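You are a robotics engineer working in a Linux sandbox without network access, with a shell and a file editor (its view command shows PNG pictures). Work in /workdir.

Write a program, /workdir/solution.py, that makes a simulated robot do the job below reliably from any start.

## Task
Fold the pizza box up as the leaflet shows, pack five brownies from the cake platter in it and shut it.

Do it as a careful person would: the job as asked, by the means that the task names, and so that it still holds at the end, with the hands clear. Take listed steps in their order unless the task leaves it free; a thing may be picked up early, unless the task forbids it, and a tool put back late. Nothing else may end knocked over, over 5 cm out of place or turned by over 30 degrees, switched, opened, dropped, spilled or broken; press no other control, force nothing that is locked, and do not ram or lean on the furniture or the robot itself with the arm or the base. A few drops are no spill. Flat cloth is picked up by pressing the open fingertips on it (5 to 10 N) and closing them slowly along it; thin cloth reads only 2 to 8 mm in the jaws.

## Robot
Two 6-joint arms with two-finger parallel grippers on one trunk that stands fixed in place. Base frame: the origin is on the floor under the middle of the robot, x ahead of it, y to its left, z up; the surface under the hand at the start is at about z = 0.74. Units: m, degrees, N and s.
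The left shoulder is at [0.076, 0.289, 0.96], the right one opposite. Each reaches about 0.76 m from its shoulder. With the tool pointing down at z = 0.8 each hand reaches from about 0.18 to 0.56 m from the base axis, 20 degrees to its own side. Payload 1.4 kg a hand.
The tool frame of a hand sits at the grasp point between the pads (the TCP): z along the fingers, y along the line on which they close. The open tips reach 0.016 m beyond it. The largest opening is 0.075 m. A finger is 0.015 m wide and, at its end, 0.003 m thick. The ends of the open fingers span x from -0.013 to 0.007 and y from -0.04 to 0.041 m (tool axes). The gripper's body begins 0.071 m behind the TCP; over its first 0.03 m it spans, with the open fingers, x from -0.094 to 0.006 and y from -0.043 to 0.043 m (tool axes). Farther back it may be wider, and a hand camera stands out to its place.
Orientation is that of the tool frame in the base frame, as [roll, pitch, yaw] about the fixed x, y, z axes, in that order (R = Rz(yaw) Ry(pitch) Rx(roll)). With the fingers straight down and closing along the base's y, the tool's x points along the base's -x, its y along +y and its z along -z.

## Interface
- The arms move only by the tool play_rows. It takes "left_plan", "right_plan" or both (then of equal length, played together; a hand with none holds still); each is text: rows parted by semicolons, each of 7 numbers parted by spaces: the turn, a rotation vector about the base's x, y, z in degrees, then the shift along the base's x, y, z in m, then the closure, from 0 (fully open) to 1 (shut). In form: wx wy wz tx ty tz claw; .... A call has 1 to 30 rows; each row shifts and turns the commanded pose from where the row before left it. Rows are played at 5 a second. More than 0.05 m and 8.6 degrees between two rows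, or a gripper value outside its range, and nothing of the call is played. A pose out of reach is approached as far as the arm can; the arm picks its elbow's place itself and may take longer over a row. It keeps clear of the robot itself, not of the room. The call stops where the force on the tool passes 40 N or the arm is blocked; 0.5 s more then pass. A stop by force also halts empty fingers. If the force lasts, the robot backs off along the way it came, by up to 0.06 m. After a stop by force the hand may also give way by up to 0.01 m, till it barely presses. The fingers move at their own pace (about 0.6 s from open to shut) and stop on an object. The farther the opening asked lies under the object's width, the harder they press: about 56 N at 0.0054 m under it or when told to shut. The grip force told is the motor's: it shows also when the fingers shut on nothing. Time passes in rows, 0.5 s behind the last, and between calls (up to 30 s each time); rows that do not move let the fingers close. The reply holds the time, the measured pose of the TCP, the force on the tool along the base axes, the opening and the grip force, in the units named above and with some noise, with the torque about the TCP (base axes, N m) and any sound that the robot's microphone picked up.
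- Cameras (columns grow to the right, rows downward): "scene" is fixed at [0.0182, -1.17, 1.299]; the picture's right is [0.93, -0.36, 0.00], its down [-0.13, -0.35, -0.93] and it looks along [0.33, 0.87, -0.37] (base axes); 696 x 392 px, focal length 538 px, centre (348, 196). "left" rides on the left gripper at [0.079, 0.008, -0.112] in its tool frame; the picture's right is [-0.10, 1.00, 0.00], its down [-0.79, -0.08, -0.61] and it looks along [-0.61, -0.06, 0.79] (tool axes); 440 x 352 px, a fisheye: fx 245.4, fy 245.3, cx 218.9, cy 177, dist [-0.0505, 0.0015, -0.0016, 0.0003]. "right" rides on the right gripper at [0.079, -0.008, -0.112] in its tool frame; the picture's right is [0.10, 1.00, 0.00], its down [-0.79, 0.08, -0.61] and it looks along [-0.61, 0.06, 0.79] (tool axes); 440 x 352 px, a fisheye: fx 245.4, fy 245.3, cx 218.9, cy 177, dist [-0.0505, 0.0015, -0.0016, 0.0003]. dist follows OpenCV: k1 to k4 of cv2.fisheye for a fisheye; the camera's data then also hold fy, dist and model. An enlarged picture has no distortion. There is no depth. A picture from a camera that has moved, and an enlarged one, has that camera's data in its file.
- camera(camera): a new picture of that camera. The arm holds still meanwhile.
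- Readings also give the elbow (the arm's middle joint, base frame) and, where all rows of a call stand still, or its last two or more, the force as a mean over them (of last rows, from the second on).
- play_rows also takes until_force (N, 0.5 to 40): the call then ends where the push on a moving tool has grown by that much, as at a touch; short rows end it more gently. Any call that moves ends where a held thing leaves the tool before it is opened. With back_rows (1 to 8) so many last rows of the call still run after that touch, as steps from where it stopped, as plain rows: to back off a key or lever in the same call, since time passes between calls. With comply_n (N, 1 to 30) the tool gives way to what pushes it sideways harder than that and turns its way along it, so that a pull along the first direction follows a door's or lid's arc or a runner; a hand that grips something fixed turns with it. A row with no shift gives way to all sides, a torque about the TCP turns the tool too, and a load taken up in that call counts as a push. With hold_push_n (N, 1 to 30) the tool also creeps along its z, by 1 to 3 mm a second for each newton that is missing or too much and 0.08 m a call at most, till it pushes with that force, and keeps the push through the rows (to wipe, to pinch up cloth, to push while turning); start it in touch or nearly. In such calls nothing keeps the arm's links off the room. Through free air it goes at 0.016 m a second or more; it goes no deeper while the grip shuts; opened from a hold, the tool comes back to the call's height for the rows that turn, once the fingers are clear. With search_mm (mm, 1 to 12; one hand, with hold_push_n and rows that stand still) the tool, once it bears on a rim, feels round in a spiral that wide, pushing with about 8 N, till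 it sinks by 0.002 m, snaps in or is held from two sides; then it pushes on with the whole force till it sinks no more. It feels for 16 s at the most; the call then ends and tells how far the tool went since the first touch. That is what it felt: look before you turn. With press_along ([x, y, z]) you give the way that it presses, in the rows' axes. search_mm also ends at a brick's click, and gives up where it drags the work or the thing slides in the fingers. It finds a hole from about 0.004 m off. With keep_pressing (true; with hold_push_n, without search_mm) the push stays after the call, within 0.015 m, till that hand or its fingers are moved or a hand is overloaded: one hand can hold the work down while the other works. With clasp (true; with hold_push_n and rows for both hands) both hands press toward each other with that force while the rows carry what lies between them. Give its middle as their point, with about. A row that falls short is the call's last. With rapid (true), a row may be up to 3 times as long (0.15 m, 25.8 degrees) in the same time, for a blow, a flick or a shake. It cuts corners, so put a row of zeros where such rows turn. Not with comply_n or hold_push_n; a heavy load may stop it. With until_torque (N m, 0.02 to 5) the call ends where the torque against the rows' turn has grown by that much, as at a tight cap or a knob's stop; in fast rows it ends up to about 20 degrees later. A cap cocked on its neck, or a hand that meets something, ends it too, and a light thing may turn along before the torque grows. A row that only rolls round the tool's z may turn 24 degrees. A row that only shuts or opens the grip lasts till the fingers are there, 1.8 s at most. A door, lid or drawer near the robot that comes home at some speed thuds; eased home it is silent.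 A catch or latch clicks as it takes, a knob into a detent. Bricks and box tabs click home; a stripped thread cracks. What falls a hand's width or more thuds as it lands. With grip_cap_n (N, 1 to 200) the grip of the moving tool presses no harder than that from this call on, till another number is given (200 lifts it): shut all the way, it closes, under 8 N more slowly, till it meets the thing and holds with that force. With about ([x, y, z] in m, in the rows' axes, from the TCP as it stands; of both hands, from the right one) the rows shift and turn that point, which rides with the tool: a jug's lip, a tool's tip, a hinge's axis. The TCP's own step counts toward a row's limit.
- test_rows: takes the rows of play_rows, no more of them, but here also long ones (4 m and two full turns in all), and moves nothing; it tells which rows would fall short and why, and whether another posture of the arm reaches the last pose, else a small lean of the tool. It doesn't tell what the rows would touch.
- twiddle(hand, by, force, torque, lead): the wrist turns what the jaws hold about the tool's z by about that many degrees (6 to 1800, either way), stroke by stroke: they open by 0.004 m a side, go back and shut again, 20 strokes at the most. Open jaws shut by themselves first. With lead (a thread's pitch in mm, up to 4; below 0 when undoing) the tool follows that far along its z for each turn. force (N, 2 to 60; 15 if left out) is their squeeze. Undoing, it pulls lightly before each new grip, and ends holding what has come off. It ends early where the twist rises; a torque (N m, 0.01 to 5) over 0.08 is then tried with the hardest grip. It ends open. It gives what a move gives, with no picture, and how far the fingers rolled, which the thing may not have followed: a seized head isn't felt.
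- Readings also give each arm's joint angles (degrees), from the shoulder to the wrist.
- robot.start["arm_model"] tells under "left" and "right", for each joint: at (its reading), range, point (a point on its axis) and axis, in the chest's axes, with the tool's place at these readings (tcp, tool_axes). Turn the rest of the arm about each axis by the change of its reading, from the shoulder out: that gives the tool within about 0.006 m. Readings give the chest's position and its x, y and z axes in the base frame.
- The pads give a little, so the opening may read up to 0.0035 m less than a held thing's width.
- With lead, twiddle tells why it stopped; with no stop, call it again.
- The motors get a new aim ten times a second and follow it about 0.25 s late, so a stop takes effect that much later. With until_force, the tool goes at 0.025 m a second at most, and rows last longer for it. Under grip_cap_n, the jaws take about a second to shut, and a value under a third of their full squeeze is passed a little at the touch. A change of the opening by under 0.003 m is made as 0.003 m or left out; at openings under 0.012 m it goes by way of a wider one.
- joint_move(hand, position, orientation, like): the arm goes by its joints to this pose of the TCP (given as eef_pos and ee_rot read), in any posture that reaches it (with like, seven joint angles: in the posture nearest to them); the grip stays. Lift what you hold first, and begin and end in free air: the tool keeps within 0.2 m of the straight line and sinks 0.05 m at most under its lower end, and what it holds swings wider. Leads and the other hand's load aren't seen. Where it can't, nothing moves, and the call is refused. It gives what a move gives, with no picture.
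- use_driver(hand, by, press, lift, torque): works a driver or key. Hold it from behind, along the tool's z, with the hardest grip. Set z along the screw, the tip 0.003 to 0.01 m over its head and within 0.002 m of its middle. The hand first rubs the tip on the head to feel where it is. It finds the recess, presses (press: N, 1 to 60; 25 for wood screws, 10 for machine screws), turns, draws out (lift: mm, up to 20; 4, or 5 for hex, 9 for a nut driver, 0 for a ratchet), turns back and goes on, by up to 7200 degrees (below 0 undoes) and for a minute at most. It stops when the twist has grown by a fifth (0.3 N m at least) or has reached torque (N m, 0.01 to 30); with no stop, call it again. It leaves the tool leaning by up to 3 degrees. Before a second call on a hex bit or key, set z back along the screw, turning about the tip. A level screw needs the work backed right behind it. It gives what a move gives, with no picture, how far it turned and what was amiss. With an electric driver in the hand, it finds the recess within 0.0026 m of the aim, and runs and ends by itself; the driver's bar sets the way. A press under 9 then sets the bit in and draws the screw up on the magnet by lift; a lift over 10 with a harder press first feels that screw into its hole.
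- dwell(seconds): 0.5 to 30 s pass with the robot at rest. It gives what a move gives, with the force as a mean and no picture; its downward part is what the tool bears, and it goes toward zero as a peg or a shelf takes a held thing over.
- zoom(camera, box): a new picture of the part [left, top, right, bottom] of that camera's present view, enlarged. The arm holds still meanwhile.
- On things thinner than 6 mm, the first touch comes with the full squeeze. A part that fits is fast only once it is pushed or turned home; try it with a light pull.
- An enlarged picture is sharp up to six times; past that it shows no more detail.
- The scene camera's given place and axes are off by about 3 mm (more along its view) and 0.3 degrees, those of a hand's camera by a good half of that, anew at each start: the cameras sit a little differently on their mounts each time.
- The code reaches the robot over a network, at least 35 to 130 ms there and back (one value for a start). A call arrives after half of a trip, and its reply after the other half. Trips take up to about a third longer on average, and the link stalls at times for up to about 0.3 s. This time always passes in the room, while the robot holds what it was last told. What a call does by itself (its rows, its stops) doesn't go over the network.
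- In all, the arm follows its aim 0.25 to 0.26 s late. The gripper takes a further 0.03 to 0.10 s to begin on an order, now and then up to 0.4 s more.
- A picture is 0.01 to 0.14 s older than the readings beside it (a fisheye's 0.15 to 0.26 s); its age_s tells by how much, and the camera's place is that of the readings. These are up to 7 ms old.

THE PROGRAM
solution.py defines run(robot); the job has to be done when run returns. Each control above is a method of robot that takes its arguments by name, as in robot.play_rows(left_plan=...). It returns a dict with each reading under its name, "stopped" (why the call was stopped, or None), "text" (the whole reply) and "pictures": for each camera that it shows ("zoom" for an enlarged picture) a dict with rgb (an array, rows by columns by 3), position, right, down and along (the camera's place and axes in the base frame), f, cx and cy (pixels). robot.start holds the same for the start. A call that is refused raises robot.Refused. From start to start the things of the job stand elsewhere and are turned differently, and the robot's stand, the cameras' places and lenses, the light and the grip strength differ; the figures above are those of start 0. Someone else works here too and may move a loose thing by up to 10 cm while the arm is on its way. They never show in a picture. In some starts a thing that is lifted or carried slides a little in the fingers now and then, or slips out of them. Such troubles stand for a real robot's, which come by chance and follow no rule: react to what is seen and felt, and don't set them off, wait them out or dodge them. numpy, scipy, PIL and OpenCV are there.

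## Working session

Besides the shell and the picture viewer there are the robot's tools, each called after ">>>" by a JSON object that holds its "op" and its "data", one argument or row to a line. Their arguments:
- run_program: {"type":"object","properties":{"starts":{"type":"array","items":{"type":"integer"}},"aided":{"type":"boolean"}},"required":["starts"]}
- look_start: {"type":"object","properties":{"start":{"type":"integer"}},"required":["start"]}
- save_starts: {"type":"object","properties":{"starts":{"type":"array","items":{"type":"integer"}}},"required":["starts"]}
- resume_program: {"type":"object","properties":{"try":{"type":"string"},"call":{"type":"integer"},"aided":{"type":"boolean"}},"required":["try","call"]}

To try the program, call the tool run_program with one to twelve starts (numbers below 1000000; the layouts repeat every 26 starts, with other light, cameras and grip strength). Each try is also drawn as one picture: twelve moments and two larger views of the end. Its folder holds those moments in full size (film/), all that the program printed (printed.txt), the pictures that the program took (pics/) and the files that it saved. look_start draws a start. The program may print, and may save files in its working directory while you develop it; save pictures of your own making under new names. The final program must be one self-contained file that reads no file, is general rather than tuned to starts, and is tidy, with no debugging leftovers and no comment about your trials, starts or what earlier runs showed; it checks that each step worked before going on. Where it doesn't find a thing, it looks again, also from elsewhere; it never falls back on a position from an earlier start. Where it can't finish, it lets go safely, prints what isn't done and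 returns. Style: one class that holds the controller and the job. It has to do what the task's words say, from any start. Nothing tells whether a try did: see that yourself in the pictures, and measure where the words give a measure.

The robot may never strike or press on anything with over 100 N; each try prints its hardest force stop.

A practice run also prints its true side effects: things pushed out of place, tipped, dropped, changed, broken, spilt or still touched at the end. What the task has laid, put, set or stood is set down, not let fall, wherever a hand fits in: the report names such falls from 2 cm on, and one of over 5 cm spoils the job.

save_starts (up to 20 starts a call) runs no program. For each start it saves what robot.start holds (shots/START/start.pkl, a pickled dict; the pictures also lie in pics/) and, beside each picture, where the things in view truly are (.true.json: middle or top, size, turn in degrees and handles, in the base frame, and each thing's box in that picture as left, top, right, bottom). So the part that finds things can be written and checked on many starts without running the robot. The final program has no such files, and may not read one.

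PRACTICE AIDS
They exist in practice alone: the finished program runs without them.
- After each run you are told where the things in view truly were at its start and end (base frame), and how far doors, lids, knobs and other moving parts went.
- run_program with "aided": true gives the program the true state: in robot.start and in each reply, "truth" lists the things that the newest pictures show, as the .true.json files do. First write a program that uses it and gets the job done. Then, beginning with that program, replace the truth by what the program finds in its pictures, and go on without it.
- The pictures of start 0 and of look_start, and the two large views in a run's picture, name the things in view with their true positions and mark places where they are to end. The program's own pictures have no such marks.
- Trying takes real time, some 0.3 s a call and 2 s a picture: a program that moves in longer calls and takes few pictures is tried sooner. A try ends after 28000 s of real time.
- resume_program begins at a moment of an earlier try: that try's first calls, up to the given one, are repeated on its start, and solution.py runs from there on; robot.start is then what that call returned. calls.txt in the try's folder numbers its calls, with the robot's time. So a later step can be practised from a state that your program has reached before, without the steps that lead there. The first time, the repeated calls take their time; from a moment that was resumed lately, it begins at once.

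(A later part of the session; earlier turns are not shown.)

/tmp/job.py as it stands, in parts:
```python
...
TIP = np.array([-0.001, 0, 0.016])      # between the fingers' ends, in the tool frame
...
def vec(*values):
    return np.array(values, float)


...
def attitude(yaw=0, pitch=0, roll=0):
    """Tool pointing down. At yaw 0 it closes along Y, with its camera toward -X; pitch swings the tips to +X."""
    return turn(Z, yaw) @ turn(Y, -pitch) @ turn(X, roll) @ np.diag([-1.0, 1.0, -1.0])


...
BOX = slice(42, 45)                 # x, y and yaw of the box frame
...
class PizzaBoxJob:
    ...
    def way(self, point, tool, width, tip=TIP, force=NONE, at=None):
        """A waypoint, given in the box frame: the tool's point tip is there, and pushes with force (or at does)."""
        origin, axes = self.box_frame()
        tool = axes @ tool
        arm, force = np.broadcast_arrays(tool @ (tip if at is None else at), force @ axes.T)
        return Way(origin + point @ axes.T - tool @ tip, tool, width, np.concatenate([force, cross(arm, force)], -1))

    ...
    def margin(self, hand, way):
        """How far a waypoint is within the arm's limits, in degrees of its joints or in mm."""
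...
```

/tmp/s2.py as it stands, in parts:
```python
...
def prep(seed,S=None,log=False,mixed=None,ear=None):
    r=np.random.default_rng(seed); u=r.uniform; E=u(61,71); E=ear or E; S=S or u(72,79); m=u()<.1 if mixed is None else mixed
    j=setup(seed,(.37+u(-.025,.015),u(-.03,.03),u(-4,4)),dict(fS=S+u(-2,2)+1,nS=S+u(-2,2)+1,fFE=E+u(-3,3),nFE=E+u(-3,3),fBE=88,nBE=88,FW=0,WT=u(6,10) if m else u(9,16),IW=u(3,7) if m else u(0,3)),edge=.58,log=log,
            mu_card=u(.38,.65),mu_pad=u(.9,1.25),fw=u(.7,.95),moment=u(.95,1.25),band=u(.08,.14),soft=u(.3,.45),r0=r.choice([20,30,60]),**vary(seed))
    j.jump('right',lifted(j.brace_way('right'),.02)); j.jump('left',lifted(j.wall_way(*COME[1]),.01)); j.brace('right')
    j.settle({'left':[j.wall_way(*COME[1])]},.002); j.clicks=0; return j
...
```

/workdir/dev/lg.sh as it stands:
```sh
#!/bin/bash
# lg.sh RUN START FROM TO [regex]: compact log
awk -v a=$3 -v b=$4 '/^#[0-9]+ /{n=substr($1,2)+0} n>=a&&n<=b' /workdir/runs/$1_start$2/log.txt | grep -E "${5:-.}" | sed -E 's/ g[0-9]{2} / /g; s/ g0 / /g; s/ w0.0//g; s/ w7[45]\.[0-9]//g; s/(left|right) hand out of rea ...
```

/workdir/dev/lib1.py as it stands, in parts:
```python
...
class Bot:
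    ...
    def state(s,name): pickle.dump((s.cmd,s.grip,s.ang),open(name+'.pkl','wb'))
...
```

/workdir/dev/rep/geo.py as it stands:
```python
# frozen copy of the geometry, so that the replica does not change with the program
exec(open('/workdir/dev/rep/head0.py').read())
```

```bash
cd /workdir; cat /tmp/ev13.log; for s in 3 5 18 21 ; do echo == $s; a=$(grep "MARK stage2" runs/060_start$s/log.txt | sed -E 's/.*#([0-9]+).*/\1/'); b=$(grep "MARK stage3" runs/060_start$s/log.txt | sed -E 's/.*#([0-9]+).*/\1/'); W=130 dev/lg.sh 060 $s $a $b "SEE" | sed -E 's/ (f|n)[A-Z]+~[^ ]+//g; s/ B[0-9,.-]+//; s/ (f|n)[A-Z]+=[^ ]+//g; s/SEE.*est [^ ]+//' | tr '\n' ';'; echo;  a=$(grep "MARK stage4" runs/060_start$s/log.txt | sed -E 's/.*#([0-9]+).*/\1/');  b=$(grep -m1 "MARK roll" runs/060_start$s/log.txt | sed -E 's/.*#([0-9]+).*/\1/'); W=130 dev/lg.sh 060 $s $a $b "stroke|seat|MARK"; done
```

```text
31
0 79s [0.7 0.8 0.8 0.  1.3]
1 142s [0.8 0.9 0.8 0.  1. ]
2 205s [0.8 0.9 0.8 0.  1.2]
3 270s [0.8 0.8 0.8 0.  1.4]
4 333s [0.8 0.9 0.8 0.  1.1]
5 409s [0.9 0.9 0.9 0.  1.2]
6 478s [0.8 0.8 0.8 0.  1.3]
7 552s [0.8 0.9 0.8 0.  1.4]
8 625s [0.8 0.9 0.9 0.  1.3]
9 696s [0.8 0.9 0.9 0.  1.3]
10 767s [0.8 0.9 0.8 0.  1.1]
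11 836s [0.9 1.  0.9 0.  1. ]
12 896s [0.9 0.9 0.9 0.  1. ]
== 3
#85 twist_sid ;#87 arrange  WT~2(0)±2;#96 pinch  IW~-4(0)±3;#98 arrange  IW~-5(0)±3;#107 pinch  WT~1(4)±2 IW~3(6)±3 nB;#109 arrange  WT~2(4)±2 IW~3(6)±2 ;#118 pinch  WT~1(4)±2 IW~3(6)±3 nB;#120 arrange  WT~2(4)±2 IW~3(6)±2 ;#129 pinch  WT~1(5)±2 IW~9(11)±3 nB;
MARK stage4 #170 nFE=62 nBE=87 IW=11 WT=5 fBE=87 nS=74 fFE=68 fS=73
#175 stroke IW=37 WT=60 FW=27 |l -10,127,67 F-1,6,1 
#176 stroke IW=17 WT=28 FW=6 |l -8,173,9 F0,1,1 
#177 stroke FW=78 nFE=84 fFE=85 nS=67 |l -8,110,39 F1,4,-2 
#178 stroke FW=37 nFE=62 fFE=68 |l -8,162,61 w40.0 F-1,0,-0 
#179 stroke WT=36 IW=20 FW=81 nFE=91 fFE=90 |l -6,82,78 w54.9 F2,2,0 
#180 stroke WT=45 IW=32 FW=94 nFE=122 fFE=119 nS=76 |l -6,62,61 w56.0 g5 F-0,-4,15 
#181 stroke WT=47 FW=95 nFE=126 fFE=123 nS=78 |l -8,58,58 w42.8 g2 F-1,10,8 
#182 stroke B377,8,0.0 WT=38 IW=22 FW=94 nFE=110 fFE=106 |l -7,67,69 w42.8 g2 F1,6,3 
#183 stroke IW=42 WT=37 nFE=112 fFE=111 |l -8,59,62 w33.6 F-2,11,22 
#184 stroke WT=47 IW=48 FW=88 nFE=108 fFE=106 nS=82 |l -6,65,56 w54.9 g6 F-0,-6,14 
#185 stroke WT=49 FW=92 nFE=111 fFE=111 nS=85 |l -7,60,52 w42.6 g6 F-0,8,6 
#186 stroke WT=42 IW=35 FW=91 nFE=93 fFE=94 |l -7,69,63 w42.3 g4 F0,5,1 
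#187 stroke IW=90 WT=36 nFE=95 fFE=93 |l -7,64,36 w35.6 g5 F-0,10,11 
#192 stroke IW=101 WT=47 |l -6,71,24 w28.3 g2 F1,1,6 
#192 stroke |l -6,71,24 w28.3 g2 F1,1,6 
#192 stroke |l -6,71,24 w28.3 g2 F1,1,6 
#193 seat IW=121 FW=90 WT=58 nS=88 |l -6,93,17 w8.7 F1,-6,5 
#194 seat IW=119 WT=60 |l -6,92,17 w8.4 F-1,-3,22 
#195 seat |l -4,92,17 w8.7 F2,-5,6 
#196 seat |l -7,93,15 w9.0 F-2,-2,28 
#197 seat |l -4,92,16 w8.7 F2,-5,5 
#198 seat IW=118 WT=61 |l -7,93,14 w9.0 F-1,-2,29 
#199 stroke IW=110 FW=89 WT=50 |l -8,78,9 w26.3 F0,-2,-0 
MARK roll #200 nFE=78 nBE=87 IW=70 WT=34 FW=53 fBE=87 nS=77 fFE=78 fS=73
== 5
#97 twist_sid ;#99 arrange ;#108 pinch  WT~1(7)±2 IW~5(3)±3 ;#110 arrange  WT~2(7)±2 IW~4(3)±2;#119 pinch  WT~1(10)±2 IW~11(7)±3;
MARK stage4 #153 nBE=86 nFE=65 nS=76 WT=10 IW=7 fFE=66 fS=72 fBE=87
#158 stroke IW=22 WT=78 FW=22 |l -11,126,64 F-1,6,1 
#159 stroke IW=9 WT=38 FW=4 |l -8,173,7 F-0,0,-0 
#160 stroke WT=36 FW=80 nFE=86 fFE=86 nS=69 |l -9,109,47 F-1,4,0 
#161 stroke FW=38 nFE=65 fFE=66 |l -10,163,62 w40.2 F-1,0,-0 
#162 stroke WT=50 IW=11 FW=76 nFE=87 fFE=88 |l -8,82,77 w55.1 F1,1,0 
#163 stroke WT=64 IW=20 FW=85 nFE=115 fFE=116 nS=77 |l -8,65,60 w56.2 g6 F-1,-3,16 
#164 stroke WT=66 FW=93 nFE=129 fFE=130 nS=83 |l -9,59,54 w42.7 g4 F-1,7,7 
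#165 stroke WT=53 IW=13 FW=91 nFE=98 fFE=102 |l -9,69,64 w42.4 g2 F0,5,0 
#166 stroke IW=48 WT=46 nFE=107 fFE=104 |l -9,62,52 w34.8 g1 F-2,10,17 
#167 stroke WT=68 IW=50 FW=71 nFE=88 fFE=88 nS=90 |l -7,70,47 w55.1 g5 F0,-8,12 
#168 stroke B385,1,0.0 WT=60 IW=42 FW=91 nFE=96 fFE=96 nS=85 |l -9,61,47 w42.4 g3 F-1,7,3 
#171 stroke WT=41 IW=29 FW=91 nFE=93 fFE=94 nS=84 |l -9,67,64 w41.8 g2 F1,4,-0 
#171 stroke |l -9,67,64 w41.8 g2 F1,4,-0 
#172 stroke B385,-1,0.0 IW=84 WT=40 fFE=93 |l -9,62,35 w35.6 g6 F-2,9,10 
#175 stroke IW=91 WT=55 |l -8,71,25 w28.1 g2 F1,2,5 
#175 stroke |l -8,71,25 w28.1 g2 F1,2,5 
#176 seat IW=115 FW=90 WT=65 nS=88 |l -7,90,18 w8.9 F2,-6,6 
#177 seat IW=113 WT=67 |l -7,90,18 w8.6 F-0,-3,22 
#178 seat |l -6,90,18 w8.6 F2,-5,6 
#179 seat IW=112 WT=68 |l -9,91,16 w8.9 F-2,-1,28 
#180 seat |l -7,90,17 w8.6 F1,-5,5 
#181 seat |l -10,91,15 w8.9 F-1,-3,28 
#182 stroke IW=101 FW=89 WT=61 |l -9,77,10 w27.5 g1 F0,-2,-2 
MARK roll #183 nBE=86 nFE=77 nS=77 FW=51 WT=38 IW=66 fFE=77 fS=72 fBE=87
== 18
#115 twist_sid ;#117 arrange ;#124 pinch  WT~1(8)±2;#126 arrange  WT~2(8)±2;#133 pinch  WT~1(12)±2 IW~7(1)±3 n;
MARK stage4 #175 nFE=29 nS=77 nBE=86 WT=12 fFE=65 fS=70 fBE=87
#181 stroke IW=15 WT=78 FW=21 nFE=56 nS=65 |l -10,130,69 F-2,6,0 
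#182 stroke IW=4 WT=38 FW=5 nFE=29 nS=67 |l -7,173,10 F-1,1,1 
#183 stroke WT=44 IW=2 FW=79 nFE=92 fFE=86 nS=56 |l -6,105,53 F-1,4,2 
#184 stroke WT=38 FW=36 nFE=53 fFE=65 nS=59 |l -7,161,65 w40.0 F0,-0,0 
#185 stroke WT=51 IW=6 FW=76 nFE=91 fFE=85 |l -7,82,80 w54.7 F1,2,0 
#186 stroke WT=71 IW=13 FW=80 nFE=115 fFE=107 nS=71 |l -5,68,61 w55.8 g5 F-0,-3,16 
#187 stroke IW=10 FW=93 nFE=134 fFE=124 nS=79 |l -9,59,55 w42.1 g4 F-1,8,5 
#188 stroke B405,-17,-1.0 WT=51 IW=6 nFE=107 fFE=106 |l -7,67,67 w41.9 g2 F1,5,2 
#189 stroke IW=26 WT=56 nFE=112 fFE=112 nS=82 |l -7,56,57 w35.6 F-1,10,16 
#190 stroke WT=66 FW=86 IW=72 nFE=89 fFE=89 nS=89 |l -7,77,32 w54.7 g4 F1,-7,4 
#191 stroke IW=60 WT=65 FW=87 nS=86 |l -12,61,33 w42.5 g4 F1,5,-1 
#192 stroke WT=48 FW=90 IW=45 nFE=94 fFE=94 nS=84 |l -12,68,54 w42.1 g2 F2,4,-1 
#195 stroke IW=87 WT=41 FW=91 nFE=93 fFE=93 |l -13,62,33 w34.0 g7 F-2,10,10 
#195 stroke |l -13,62,33 w34.0 g7 F-2,10,10 
#198 stroke IW=92 WT=55 |l -12,72,25 w27.7 g3 F-0,2,7 
#198 stroke |l -12,72,25 w27.7 g3 F-0,2,7 
#199 seat IW=113 FW=90 WT=67 nS=88 |l -11,90,17 w9.0 F-0,-5,5 
#200 seat IW=112 WT=68 |l -11,90,15 w8.6 F-2,-3,21 
#201 seat |l -9,90,17 w8.8 F1,-6,5 
#202 seat IW=111 WT=69 |l -12,90,14 w9.0 F-1,-1,27 
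#203 seat |l -9,90,16 w8.8 F1,-5,4 
#204 seat |l -12,90,14 w8.8 F-2,-2,28 
#205 stroke FW=89 IW=103 WT=62 |l -10,79,8 w26.6 g1 F0,-2,-1 
MARK roll #206 nFE=78 nS=78 FW=52 nBE=86 WT=39 IW=65 fFE=78 fS=70 fBE=86
== 21
#81 twist_sid ;#84 arrange ;#92 pinch  IW~5(9)±3;#94 arrange  WT~2(1)±2 IW~5(9)±2 nBE~;#103 pinch  WT~2(1)±2 IW~9(13)±3 nBE~;
MARK stage4 #145 nBE=86 nFE=63 nS=74 IW=13 fFE=68 fS=72 fBE=86
#149 stroke IW=81 WT=17 FW=27 |l -11,127,65 F-1,3,0 
#150 stroke B384,6,1.0 IW=39 WT=5 FW=6 |l -8,173,9 F-1,2,1 
#151 stroke B384,4,1.0 WT=6 FW=87 nFE=90 fFE=89 nS=68 |l -7,103,55 F-1,3,3 
#152 stroke WT=5 FW=41 nFE=64 fFE=68 |l -10,159,64 w39.9 F-1,-1,-2 
#153 stroke WT=7 IW=47 FW=84 nFE=87 fFE=87 |l -8,81,79 w54.8 F1,1,0 
#154 stroke WT=9 IW=64 FW=94 nFE=109 fFE=107 nS=72 |l -8,64,64 w55.9 g5 F0,-3,16 
#155 stroke WT=14 IW=63 FW=96 nFE=115 fFE=113 nS=74 |l -9,58,61 w42.4 F-0,10,8 
#156 stroke WT=7 IW=48 nFE=113 |l -9,66,72 w42.6 g1 F-0,6,3 
#157 stroke IW=61 WT=14 FW=102 nFE=140 fFE=138 nS=71 |l -8,52,56 w35.3 F-1,9,17 
#158 stroke WT=13 IW=72 FW=92 nFE=129 fFE=126 nS=68 |l -7,65,59 w55.2 g6 F0,-5,15 
#159 stroke WT=12 FW=99 nFE=141 fFE=138 nS=74 |l -8,56,55 w42.4 g3 F-0,7,6 
#160 stroke WT=7 IW=47 FW=97 nFE=123 fFE=119 |l -9,65,71 w42.0 g1 F0,4,2 
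#161 stroke IW=64 WT=13 FW=104 nFE=148 fFE=148 nS=70 |l -8,51,54 w34.2 F-2,10,17 
#162 stroke IW=72 FW=95 nFE=139 fFE=137 nS=67 |l -7,62,57 w54.0 g6 F-1,-7,14 
#163 stroke WT=10 IW=71 FW=101 nFE=146 fFE=144 nS=71 |l -9,54,54 w42.6 g6 F-1,5,3 
#164 stroke WT=6 IW=44 FW=99 nFE=127 fFE=126 |l -8,64,71 w41.8 g1 F0,3,2 
#165 stroke WT=15 IW=70 FW=106 nFE=158 fFE=158 nS=68 |l -8,51,48 w34.9 g1 F-2,8,14 
#166 stroke WT=12 IW=74 |l -4,59,51 w28.8 g7 F0,-0,15 
#167 seat WT=10 IW=76 |l -5,63,51 w23.1 F-0,-4,18 
#168 seat |l -6,64,51 w22.3 F-2,-3,17 
#169 seat WT=9 IW=79 nFE=160 fFE=160 |l -4,65,51 w21.0 F1,-3,18 
#170 stroke WT=10 IW=64 FW=94 nFE=117 fFE=116 |l -5,78,61 w25.8 F1,-0,2 
MARK roll #171 nBE=86 nFE=96 nS=69 FW=61 WT=5 IW=45 fFE=96 fS=72 fBE=86
```

```bash
cd /workdir; for s in 12 19 7 8 ; do echo == $s; a=$(grep "MARK stage2" runs/060_start$s/log.txt | sed -E 's/.*#([0-9]+).*/\1/'); b=$(grep "MARK stage3" runs/060_start$s/log.txt | sed -E 's/.*#([0-9]+).*/\1/'); W=130 dev/lg.sh 060 $s $a $b "SEE" | sed -E 's/ (f|n)[A-Z]+~[^ ]+//g; s/ B[0-9,.-]+//; s/ (f|n)[A-Z]+=[^ ]+//g; s/SEE.*est [^ ]+//' | tr '\n' ';'; echo;  a=$(grep "MARK stage4" runs/060_start$s/log.txt | sed -E 's/.*#([0-9]+).*/\1/');  b=$(grep -m1 "MARK roll" runs/060_start$s/log.txt | sed -E 's/.*#([0-9]+).*/\1/'); [ $s = 19 ] && b=215;  [ $s = 7 -o $s = 8 ] && b=$((a+9));  W=110 dev/lg.sh 060 $s $a $b "stroke|seat|MARK|lock|roll" | uniq -w4; done
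```

```text
== 12
#84 twist_sid ;#87 arrange ;#95 pinch  WT~1(8)±2 IW~5(2)±3;#97 arrange  WT~2(8)±2 IW~4(2)±2;#105 pinch  WT~1(14)±2 IW~11(3)±3;
MARK stage4 #152 nBE=85 nS=74 fBE=90 nFE=65 IW=3 WT=14 fS=71 fFE=66
#158 roll |l -10,218,13 F1,-1,1 
#159 roll |l -12,220,10 F-1,-0,1 
#160 roll |l -9,220,9 F-2,-1,0 
#161 stroke IW=15 WT=82 FW=28 |l -10,124,65 F-2,3,2 
#162 stroke IW=5 WT=40 FW=6 |l -7,171,8 F-0,0,1 
#163 stroke B384,16,4.0 WT=37 FW=82 nFE=89 fFE=89 nS=68 |l -5,108,40 F1,5,-1 
#164 stroke FW=39 nFE=65 fFE=66 |l -6,160,62 w39.9 F-0,-1,-1 
#165 stroke WT=50 IW=6 FW=82 nFE=94 fFE=94 |l -7,82,77 w54.8 F0,3,0 
#166 stroke WT=69 IW=13 FW=91 nFE=124 fFE=124 nS=80 |l -5,66,58 w55.9 g5 F-0,-4,15 
#167 stroke WT=71 FW=93 nFE=130 fFE=130 nS=84 |l -8,61,55 w42.6 g6 F-2,11,7 
#168 stroke WT=57 IW=9 FW=92 nFE=108 fFE=105 |l -7,70,66 w42.2 g3 F-0,6,3 
#169 stroke B384,15,4.0 IW=47 WT=48 nFE=112 fFE=107 |l -6,61,53 w35.9 F-1,11,20 
#170 stroke WT=69 FW=66 nFE=88 fFE=88 nS=90 |l -2,73,51 w53.1 g5 F1,-7,12 
#173 stroke WT=61 FW=91 nFE=96 fFE=96 |l -6,59,49 w42.4 g3 F-1,5,2 
#174 stroke WT=48 IW=32 nFE=93 fFE=94 |l -6,67,61 w42.4 g2 F1,4,-1 
#175 stroke IW=80 WT=52 fFE=93 |l -6,64,31 w34.4 g6 F-2,9,9 
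#178 stroke IW=85 WT=68 nS=87 |l -5,73,21 w26.2 g3 F1,0,4 
#179 seat IW=109 FW=90 WT=69 |l -4,91,19 w9.7 F1,-3,6 
#180 seat IW=108 WT=73 nS=88 |l -4,90,17 w8.8 F-1,-3,22 
#181 seat |l -3,90,18 w9.0 F1,-4,6 
#182 seat IW=106 WT=74 |l -6,91,15 w9.2 F-1,-2,28 
#183 seat IW=107 WT=73 |l -3,91,17 w8.8 F2,-4,6 
#184 seat IW=103 WT=77 |l -5,91,15 w9.0 F-1,-1,27 
#185 stroke WT=75 |l -12,84,10 w26.0 F-0,0,-0 
#186 roll |l -9,85,96 w26.0 F-1,0,-1 
MARK roll #186 nBE=85 nS=88 fBE=90 nFE=90 IW=104 WT=75 FW=90 fS=71 fFE=90
== 19
#74 twist_sid ;#77 arrange ;#84 pinch  WT~1(9)±2 IW~8(0)±3;
MARK stage4 #126 nFE=64 WT=9 nS=74 nBE=84 fFE=68 fBE=86 fS=72
#136 roll |l -7,218,9 F1,1,0 
#137 roll |l -10,219,10 F-0,-0,1 
#138 stroke B382,-4,-2.0 WT=43 |l -10,108,62 F-2,1,-0 
#139 stroke WT=27 |l -8,170,10 F-0,0,0 
#140 stroke WT=32 |l -11,94,49 F1,0,-0 
#141 stroke |l -9,159,65 w40.0 F-0,-0,-0 
#142 stroke |l -11,76,79 w55.1 F1,1,-0 
#143 stroke WT=2 |l -18,107,15 w54.5 F-0,-2,6 
#144 stroke WT=20 |l -17,40,40 w41.6 F0,-0,-0 
#145 stroke |l -14,52,75 w41.6 F1,-0,0 
#146 stroke |l 1,18,19 w34.6 F-0,1,1 
#147 stroke |l -12,72,10 w28.6 F1,-1,-1 
#148 seat |l -13,119,7 F0,-0,-0 
#149 seat |l -17,122,-0 F-1,-2,14 
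#150 seat |l -17,121,1 F1,-1,-0 
#151 seat |l -16,120,-0 F1,-1,21 
#152 seat |l -17,120,1 F1,0,0 
#153 seat |l -16,119,-0 F0,-3,22 
#154 stroke |l -14,101,1 w25.7 F1,2,0 
#155 roll |l -9,90,96 w25.9 F-1,1,-0 
MARK roll #155 nFE=64 WT=20 nS=74 nBE=84 fFE=68 fBE=86 fS=72
#173 roll |l -8,219,10 F-0,0,0 
#174 stroke IW=11 WT=85 FW=27 |l -10,120,64 F-1,4,0 
#175 stroke IW=4 WT=37 FW=6 |l -11,171,4 F-1,0,0 
#176 stroke FW=80 nFE=86 fFE=85 nS=68 |l -7,106,39 F1,3,-2 
#177 stroke FW=38 nFE=64 fFE=68 |l -9,160,61 w39.7 F1,0,-2 
#178 stroke WT=53 IW=5 FW=76 nFE=87 fFE=86 |l -7,81,78 w54.3 F1,2,0 
#179 stroke WT=76 IW=12 FW=80 fFE=111 nFE=113 nS=77 |l -5,68,59 w55.4 g4 F-0,-2,16 
#180 stroke IW=10 FW=92 nFE=130 fFE=128 nS=85 |l -8,57,53 w42.7 g4 F-1,9,6 
#181 stroke WT=58 IW=7 FW=91 nFE=96 fFE=103 |l -8,66,64 w42.4 g2 F0,3,1 
#182 stroke WT=46 IW=52 nFE=106 |l -7,58,49 w35.9 F-1,10,16 
#183 stroke FW=88 WT=65 IW=95 nFE=89 fFE=89 nS=88 |l -7,82,26 w55.6 g4 F1,-7,3 
#184 stroke IW=69 FW=86 WT=60 nS=86 |l -14,60,32 w42.1 g3 F-0,6,-1 
#187 stroke WT=42 FW=86 |l -14,68,56 w42.1 g2 F-1,4,-3 
#188 stroke WT=29 IW=87 FW=91 nFE=93 fFE=93 |l -13,60,41 w35.1 F-2,10,12 
#191 stroke WT=50 IW=92 |l -11,69,31 w26.7 g3 F-0,0,8 
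#194 seat IW=113 FW=90 WT=66 nS=88 |l -8,87,19 w9.2 F1,-5,6 
#195 seat IW=111 WT=69 |l -9,87,18 w8.6 F-1,-4,22 
#196 seat |l -8,87,18 w8.9 F1,-7,8 
#197 seat IW=109 WT=71 |l -11,88,16 w8.9 F-1,-2,28 
#198 seat |l -8,87,18 w8.9 F1,-6,6 
#199 seat IW=108 WT=73 |l -11,88,15 w8.9 F-2,-3,29 
#200 stroke |l -9,86,11 w25.9 F1,-0,-0 
#201 roll |l -9,87,95 w25.9 F-0,0,-0 
MARK roll #201 nFE=90 FW=90 WT=72 IW=107 nS=88 nBE=84 fFE=90 fBE=86 fS=72
#210 lock |l -19,97,70 F0,0,0 
#211 lock |l -19,99,67 F-1,1,1 
#212 lock |l -18,97,69 F0,-0,0 
#213 lock WT=78 IW=101 |l -18,97,54 F-0,1,10 
#214 lock WT=88 IW=91 nS=89 |l -18,96,52 F0,0,28 heard: click, click
#215 lock |l -18,99,116 F-0,-0,-1 
MARK stage5 #215 nFE=90 FW=89 WT=88 IW=91 nS=89 nBE=84 fFE=90 fBE=86 fS=89
== 7
#139 twist_sid ;#141 arrange ;#151 pinch  WT~1(7)±2 IW~3(1)±3;#153 arrange  WT~2(7)±2 IW~2(1)±2;#161 pinch  WT~1(13)±2 IW~8(2)±3;
MARK stage4 #202 nFE=62 nS=72 nBE=87 WT=13 IW=2 fFE=65 fS=72 fBE=88
#205 roll |l -10,220,13 F-1,-0,1 
#206 roll |l -11,220,10 F-1,0,1 
#207 roll |l -7,220,10 F-0,-0,0 
#208 stroke FW=4 nFE=63 WT=51 |l -11,117,66 F-2,2,0 
#209 stroke WT=22 FW=0 nFE=62 |l -8,170,11 F-0,1,2 
#210 stroke FW=3 WT=34 IW=4 |l -10,94,51 F0,-1,-1 
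#211 stroke |l -9,157,66 w40.2 F1,0,-1 
== 8
#122 twist_sid ;#125 arrange ;#132 pinch  WT~1(9)±2 IW~8(1)±3 nB;
MARK stage4 #193 WT=9 nFE=67 fFE=67 nS=77 fS=77 fBE=87 nBE=84
#196 roll |l -9,220,10 F-0,1,1 
#197 stroke B332,1,-6.0 WT=44 |l -8,111,62 F-1,1,0 
#198 stroke WT=22 |l -7,170,9 F-1,1,2 
#199 stroke B332,1,-7.0 WT=33 |l -9,95,48 F0,0,-1 
#200 stroke |l -9,159,63 w40.0 F-0,-0,-0 
#201 stroke |l -9,77,79 w55.1 F0,0,-0 
#202 stroke WT=23 |l -17,104,19 w54.7 F0,-3,6 
```

```bash
cd /workdir; touch /tmp/evo13.stop; W=170 dev/lg.sh 060 23 0 20; grep -n "s.M\b" dev/rep/world.py | head -3 | cut -c1-420; cat > /tmp/q.py <<'EOF'
exec(open('/tmp/s13.py').read().rsplit("if __na"+"me__",1)[0])
j=prep(100); CORNER=vec(-.094,0,-.071)
for bx in (.33,.345,.376,.40,.42):
  j.state[BOX]=bx,0,0
  print(bx,[[round(j.margin('left',j.way(vec(x,.0965,.053),attitude(0,-p),.01,CORNER,-f*Z))) for f in (0,30)] for p in (22,27,33) for x in (.05,.075)])
print([(p,(1e3*attitude(0,-p)@(TIP-CORNER)).round()) for p in (22,27,33)])
EOF
python3 /tmp/q.py; W=150 dev/lg.sh 060 13 15 160 "SEE|PLAN|drag|twist|take_a|MISS|stop|grip_s" | sed -E 's/ [a-zA-Z]*[EW]~[^ ]+//g' | tail -52
```

```text
#2 park B452,36,-7.0 |r -129,-505,224 F1,0,-0 
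#3 overhead |l -151,-23,203 F-1,2,-1 
#4 survey SEE l FAIL 0.40 114 anew est 430,55,0.0 
#5 overhead |l -149,45,203 F1,-2,-0 
#6 survey SEE l FAIL 0.59 159 anew est 430,55,0.0 
#7 overhead |l -128,194,214 F1,0,0 
#8 survey SEE l FAIL 0.21 44 anew est 430,55,0.0 
#9 overhead |l -130,-55,184 F-1,2,0 
#10 survey SEE l FAIL 0.49 150 anew est 430,55,0.0 
#11 overhead |l -29,143,183 F2,-1,0 
#12 survey SEE l FAIL 0.51 75 anew est 430,55,0.0 
GIVEUP the box is not to be seen
MARK end #12 
81:        s.M = np.array([(LENGTH.get(h) or LENGTH[h.split()[-1]]) * (P['ear'] if 'ear' in h.split() else P['fw'] if h == 'front wall' else 1) for h in HINGES]) * P['moment']; s.rest = np.zeros(len(HINGES)); s.peak = np.zeros(len(HINGES))
127:        M = s.M * (0.85 + s.P["hard"] * ((np.abs(s.rest) + e) / 1.57 - .6)) * (1 - s.P['soft'] * (1 - np.exp(-np.degrees(np.abs(s.rest)) / s.P['r0'])))
0.33 [[38, 25], [34, 23], [31, 26], [27, 24], [23, 24], [18, 19]]
0.345 [[35, 24], [31, 22], [29, 25], [24, 22], [20, 21], [15, 16]]
0.376 [[30, 21], [25, 18], [23, 22], [18, 18], [14, 15], [8, 9]]
0.4 [[26, 18], [20, 16], [18, 18], [12, 12], [8, 9], [1, 1]]
0.42 [[21, 16], [15, 13], [13, 13], [6, 6], [3, 3], [-8, -8]]
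[(22, array([-119.,    0.,  -46.])), (27, array([-122.,    0.,  -35.])), (33, array([-125.,    0.,  -22.]))]
#37 arrange SEE l ok 0.93 122 est 503,-99,-6.7 nS~15(18)±2
#38 grip_side |l -118,1,49 F0,-0,1 
#39 grip_side |l -121,1,7 F-1,1,0 
#40 grip_side B515,-101,-7.0 nS=31 |l -119,5,7 w31.6 F-5,2,11 
#41 grip_side B517,-101,-7.0 nS=88 |l -89,2,35 w2.0 F-2,2,13 
#42 grip_side |l -87,2,38 w2.0 F2,-1,0 
PLAN take_alon s-1 [376. 0. 14.] l near side 0 [-90. -25. 0.]
#43 take_alon B396,-11,13.0 |l -216,42,40 w2.0 F2,-1,2 
#44 twist_sid B386,-10,13.0 tilt4 nS=142 nFE=-10 nBE=-10 BW=1 fS=4 |l -64,0,26 w2.6 F-1,1,3 
#45 twist_sid B385,-6,13.0 tilt1 nS=91 nFE=-1 nBE=-1 fS=1 |l -95,-5,42 w2.0 F1,0,3 
PLAN take_alon s7 [376. 50. 0.] l far side 0.035 [-90. 0. 0.]
#46 take_alon B384,39,-1.0 |l -79,65,40 w2.0 F0,-1,1 
#48 twist_sid SEE l ok 0.91 136 est 380,39,-0.1 nS~76(76)±1
PLAN arrange s11 - l far side 0.07 [-90. 0. 0.]
#50 arrange SEE l FAIL 0.40 78 anew est 380,39,-0.1 nS~76(76)±1
#52 arrange SEE l ok 0.72 265 est 379,37,-0.2 nS~77(76)±1
#61 pinch SEE l FAIL 0.48 77 anew est 379,37,-0.2 fS~12(9)±12 nS~77(76)±2
#63 pinch SEE l ok 0.75 264 est 375,36,0.5 fS~10(9)±2 nS~78(76)±1
PLAN arrange s11 - l far side 0.07 [-90. 0. 0.]
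#65 arrange SEE l FAIL 0.34 60 anew est 375,36,0.5 fS~10(9)±2 nS~78(76)±1
#67 arrange SEE l ok 0.71 269 est 374,36,0.4 fS~10(9)±1 nS~79(76)±0
#74 pinch SEE l FAIL 0.45 72 anew est 374,36,0.4 fS~22(9)±12 nS~79(75)±2
#76 pinch SEE l ok 0.74 259 est 366,34,1.8 fS~12(9)±2 nS~79(75)±1
PLAN arrange s11 - l far side 0.035 [-90. 0. 0.]
#78 arrange SEE l FAIL 0.40 66 anew est 366,34,1.8 fS~12(9)±2 nS~79(75)±1
#80 arrange SEE l ok 0.74 260 est 365,33,1.8 fS~11(9)±2 nS~79(75)±1
#89 pinch SEE l FAIL 0.48 74 anew est 365,33,1.8 fS~23(11)±12 nS~79(75)±2
#91 pinch SEE l ok 0.73 263 est 356,31,2.9 fS~15(11)±2 nS~80(75)±1
PLAN arrange s11 - l far side 0.035 [-90. 0. 0.]
#93 arrange SEE l FAIL 0.39 62 anew est 356,31,2.9 fS~15(11)±2 nS~80(75)±1
#95 arrange SEE l ok 0.77 255 est 355,31,2.8 fS~14(11)±2 nS~80(75)±1
#98 pinch |l 115,36,-5 F0,-0,2 ol passed its limit at 40 N (the readings are from after the stop); the commanded pose is now the measured one
#103 pinch SEE l FAIL 0.48 73 anew est 355,31,2.8 fS~26(17)±12 nS~80(75)±2
#105 pinch SEE l ok 0.86 243 est 346,29,3.7 fS~14(17)±3 nS~76(75)±1
PLAN arrange s11 - l far side 0.035 [-90. 0. 0.]
#107 arrange SEE l FAIL 0.44 73 anew est 346,29,3.7 fS~14(17)±3 nS~76(75)±1
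#109 arrange SEE l ok 0.87 246 est 345,30,3.6 fS~13(17)±2 nS~76(75)±1
#116 pinch SEE l FAIL 0.38 59 anew est 345,30,3.6 fS~25(21)±12 nS~76(74)±2
#118 pinch SEE l ok 0.87 239 est 335,26,4.6 fS~13(21)±2 nS~74(74)±1
PLAN arrange s12 - l far side 0 [-90. 0. 0.]
#120 arrange SEE l FAIL 0.56 80 anew est 335,26,4.6 fS~13(21)±2 nS~74(74)±1
#122 arrange SEE l ok 0.88 244 est 336,27,4.7 fS~12(21)±2 nS~74(74)±1
#131 pinch SEE l FAIL 0.56 89 anew est 336,27,4.7 fS~24(24)±12 nS~74(74)±2
#133 pinch SEE l ok 0.85 247 est 328,26,5.2 fS~14(24)±3 nS~74(74)±1
PLAN arrange s12 - l far side 0 [-90. 0. 0.]
#135 arrange SEE l FAIL 0.55 97 anew est 328,26,5.2 fS~14(24)±3 nS~74(74)±1
#137 arrange SEE l ok 0.89 244 est 328,26,5.2 fS~13(24)±2 nS~74(74)±1
#146 pinch B207,44,171.0 tilt133 SEE l FAIL 0.00 0 anew est 328,26,5.2 fS~25(59)±12 nS~74(74)±2
#148 pinch SEE l FAIL 0.05 6 anew est 328,26,5.2 fS~25(59)±12 nS~74(74)±2
#150 pinch SEE l FAIL 0.26 25 anew est 328,26,5.2 fS~25(59)±12 nS~74(74)±2
#152 pinch SEE l FAIL 0.16 16 anew est 328,26,5.2 fS~25(59)±12 nS~74(74)±2
#154 pinch B214,42,168.0 tilt134 SEE l FAIL 0.00 0 anew est 328,26,5.2 fS~25(59)±12 nS~74(74)±2
```

```bash
cd /workdir; wc -l src/*.py; cat src/f_wall.py
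```

```text
  365 src/a_head.py
  244 src/b_see.py
  185 src/c_move.py
  169 src/d_job.py
  208 src/e_two.py
  100 src/f_wall.py
  200 src/g_lid.py
  167 src/h_pack.py
   91 src/i_shut.py
    4 src/z_run.py
 1733 total

    # ------------------------------------------------------------ the front wall

    def wall_way(self, y, z, lean, width, push=0, lift=0, finger=-1, x=-8):
        """The tip of the inner (-1) or outer (1) finger is at y, z across the front wall. Lengths are in mm."""
        return self.way(vec(x, y, z) / 1000, turn(X, -lean) @ attitude(), width / 1000,
                        TIP + finger * width / 2000 * Y, vec(0, -push, lift))

    def wall_choices(self):
        return [Choice(0, 'left', lambda: self.pinch_phases('inner wall', -0.022, attitude()) + self.roll_phases())]

    def lift_inner_wall(self, least=7):
        """Pinch the inner wall till its edge stays off the table, so that a finger can get under it."""
        for _ in range(6):
            if sum(map(self.angle, WALL)) < least:
                self.expect('wall top', 2, 2)
                self.pinch(self.arrange([Choice(0, 'left', partial(self.pinch_phases, 'inner wall', -0.022, attitude()))]))

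    def roll_phases(self):
        return [[self.wall_way(*step) for step in steps]
                for steps in (COME, HOOK, DUCK, RAISE, SHIFT, OVER, PRESS, HOLD, EASE, FOLD, DESCEND, LEAVE)]

    def inner_tip(self):
        """Where the left hand's inner fingertip is in the box frame, in mm."""
        return 1000 * self.in_box('left', TIP - self.width('left') / 2 * Y)[0]

    def stroke(self, steps, step=0.012, still=1, **options):
        self.move({'left': [self.wall_way(*values) for values in steps]}, step, still, **options)

    def roll(self):
        """Roll the front wall over the ears. Tells whether its two layers have met."""
        come, *_, leave = self.arrange([Choice(0, 'left', self.roll_phases)], braced=True).phases()
        self.settle({'left': come}, 0.002)
        self.stroke(HOOK, still=0)                         # get under the inner wall and crease the wall's top
        self.stroke(DUCK, 0.025, 0)
        self.stroke(RAISE)                                 # get under the front wall and stand it up
        self.stroke(SHIFT, 0.02, 0)
        self.stroke(OVER, 0.008)                           # lay the inner wall on the ears
        for _ in range(3):
            self.stroke(PRESS, 0.008)                      # pressed down, the ears stand the sides upright
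            self.stroke(HOLD)                              # the outer finger pins them there with the front wall
            self.stroke(EASE)                              # relieved, the ears spring back against it
            self.stroke(FOLD)
            if self.inner_tip()[2] < 44:
                break
        self.stroke(DESCEND, 0.008)
        seated = self.seat()
        self.stroke([(85, self.inner_tip()[2], 0, 27)], grip_cap_n=200)
        self.settle({'left': leave}, 0.03)
        self.disturb(0.003, 1)
        return seated

    def seat(self):
        """Close the jaws lightly on the rolled wall, and wipe its inner layer down. Tells whether the layers have met."""
        def shut(*step):
            return self.wall_way(*step)._replace(width=0)

        for cap, lean, press in WIPES:
            self.move({'left': [self.wall_way(80, 22, 2, 22, -1, -6)] * int(self.width('left') > 0.022) + [shut(92, 22, 2, 12, -2, -8)]},
                      step=0.008, still=4, grip_cap_n=cap)
            if self.clicks < 2 and self.width('left') < 0.014:
                self.move({'left': [shut(93, 19, 1, 12, -3, -0.6 * press), shut(93, 14, lean, 12, -4, -press)]}, step=0.008, still=4)
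            if self.clicks >= 2:
                break
        return self.width('left') < 0.014

    def holds_wall(self):
        return 0.0065 < self.width('left') < 0.0102

    def lock_phases(self, across):
        """Waypoints to come over the top of the rolled wall, to press it down, and to come away."""
        def at(z, press=0):
            return self.way(vec(across, 0.096, z), attitude(-90), 0, force=-press * Z)

        return [[at(0.1), at(0.07)], [at(0.06), at(0.055, 3), at(0.054, 10), at(0.054, 18), at(0.054, 27)], [at(0.056, 5), at(0.07), at(0.12)]]

    def lock(self, across):
        """Press the wall's top down, so that the tabs click into their slots."""
        above, down, away = self.arrange([Choice(0, 'left', partial(self.lock_phases, across))]).phases()
        if self.settle({'left': above[1:]}, 0.002):
            self.move({'left': down[:3]}, step=0.008, still=6)
            self.move({'left': down[3:]}, step=0.012, still=10)
        self.settle({'left': away}, 0.03)

    def fold_front_wall(self):
        self.clicks = 0
        for attempt in range(5):
            self.lift_inner_wall(7 + 5 * attempt)
            seated = self.roll()
            if not self.clicks:
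                self.inspect(dict(zip(WALL, ((70, 12), (60, 8), (85, 15)) if seated else ((45, 14), (40, 10), (30, 22)))))
            if self.clicks or seated and self.angle('front wall') > 75:
                for hinge in SIDES + EARS[2:] + WALL:
                    self.expect(hinge, 89.5, 2)
                for across in (-0.016, 0.05, -0.05):
                    if self.clicks < 2:
                        self.lock(across)
                if self.clicks >= 2:
                    return
        raise GiveUp('the front wall does not lock')
```

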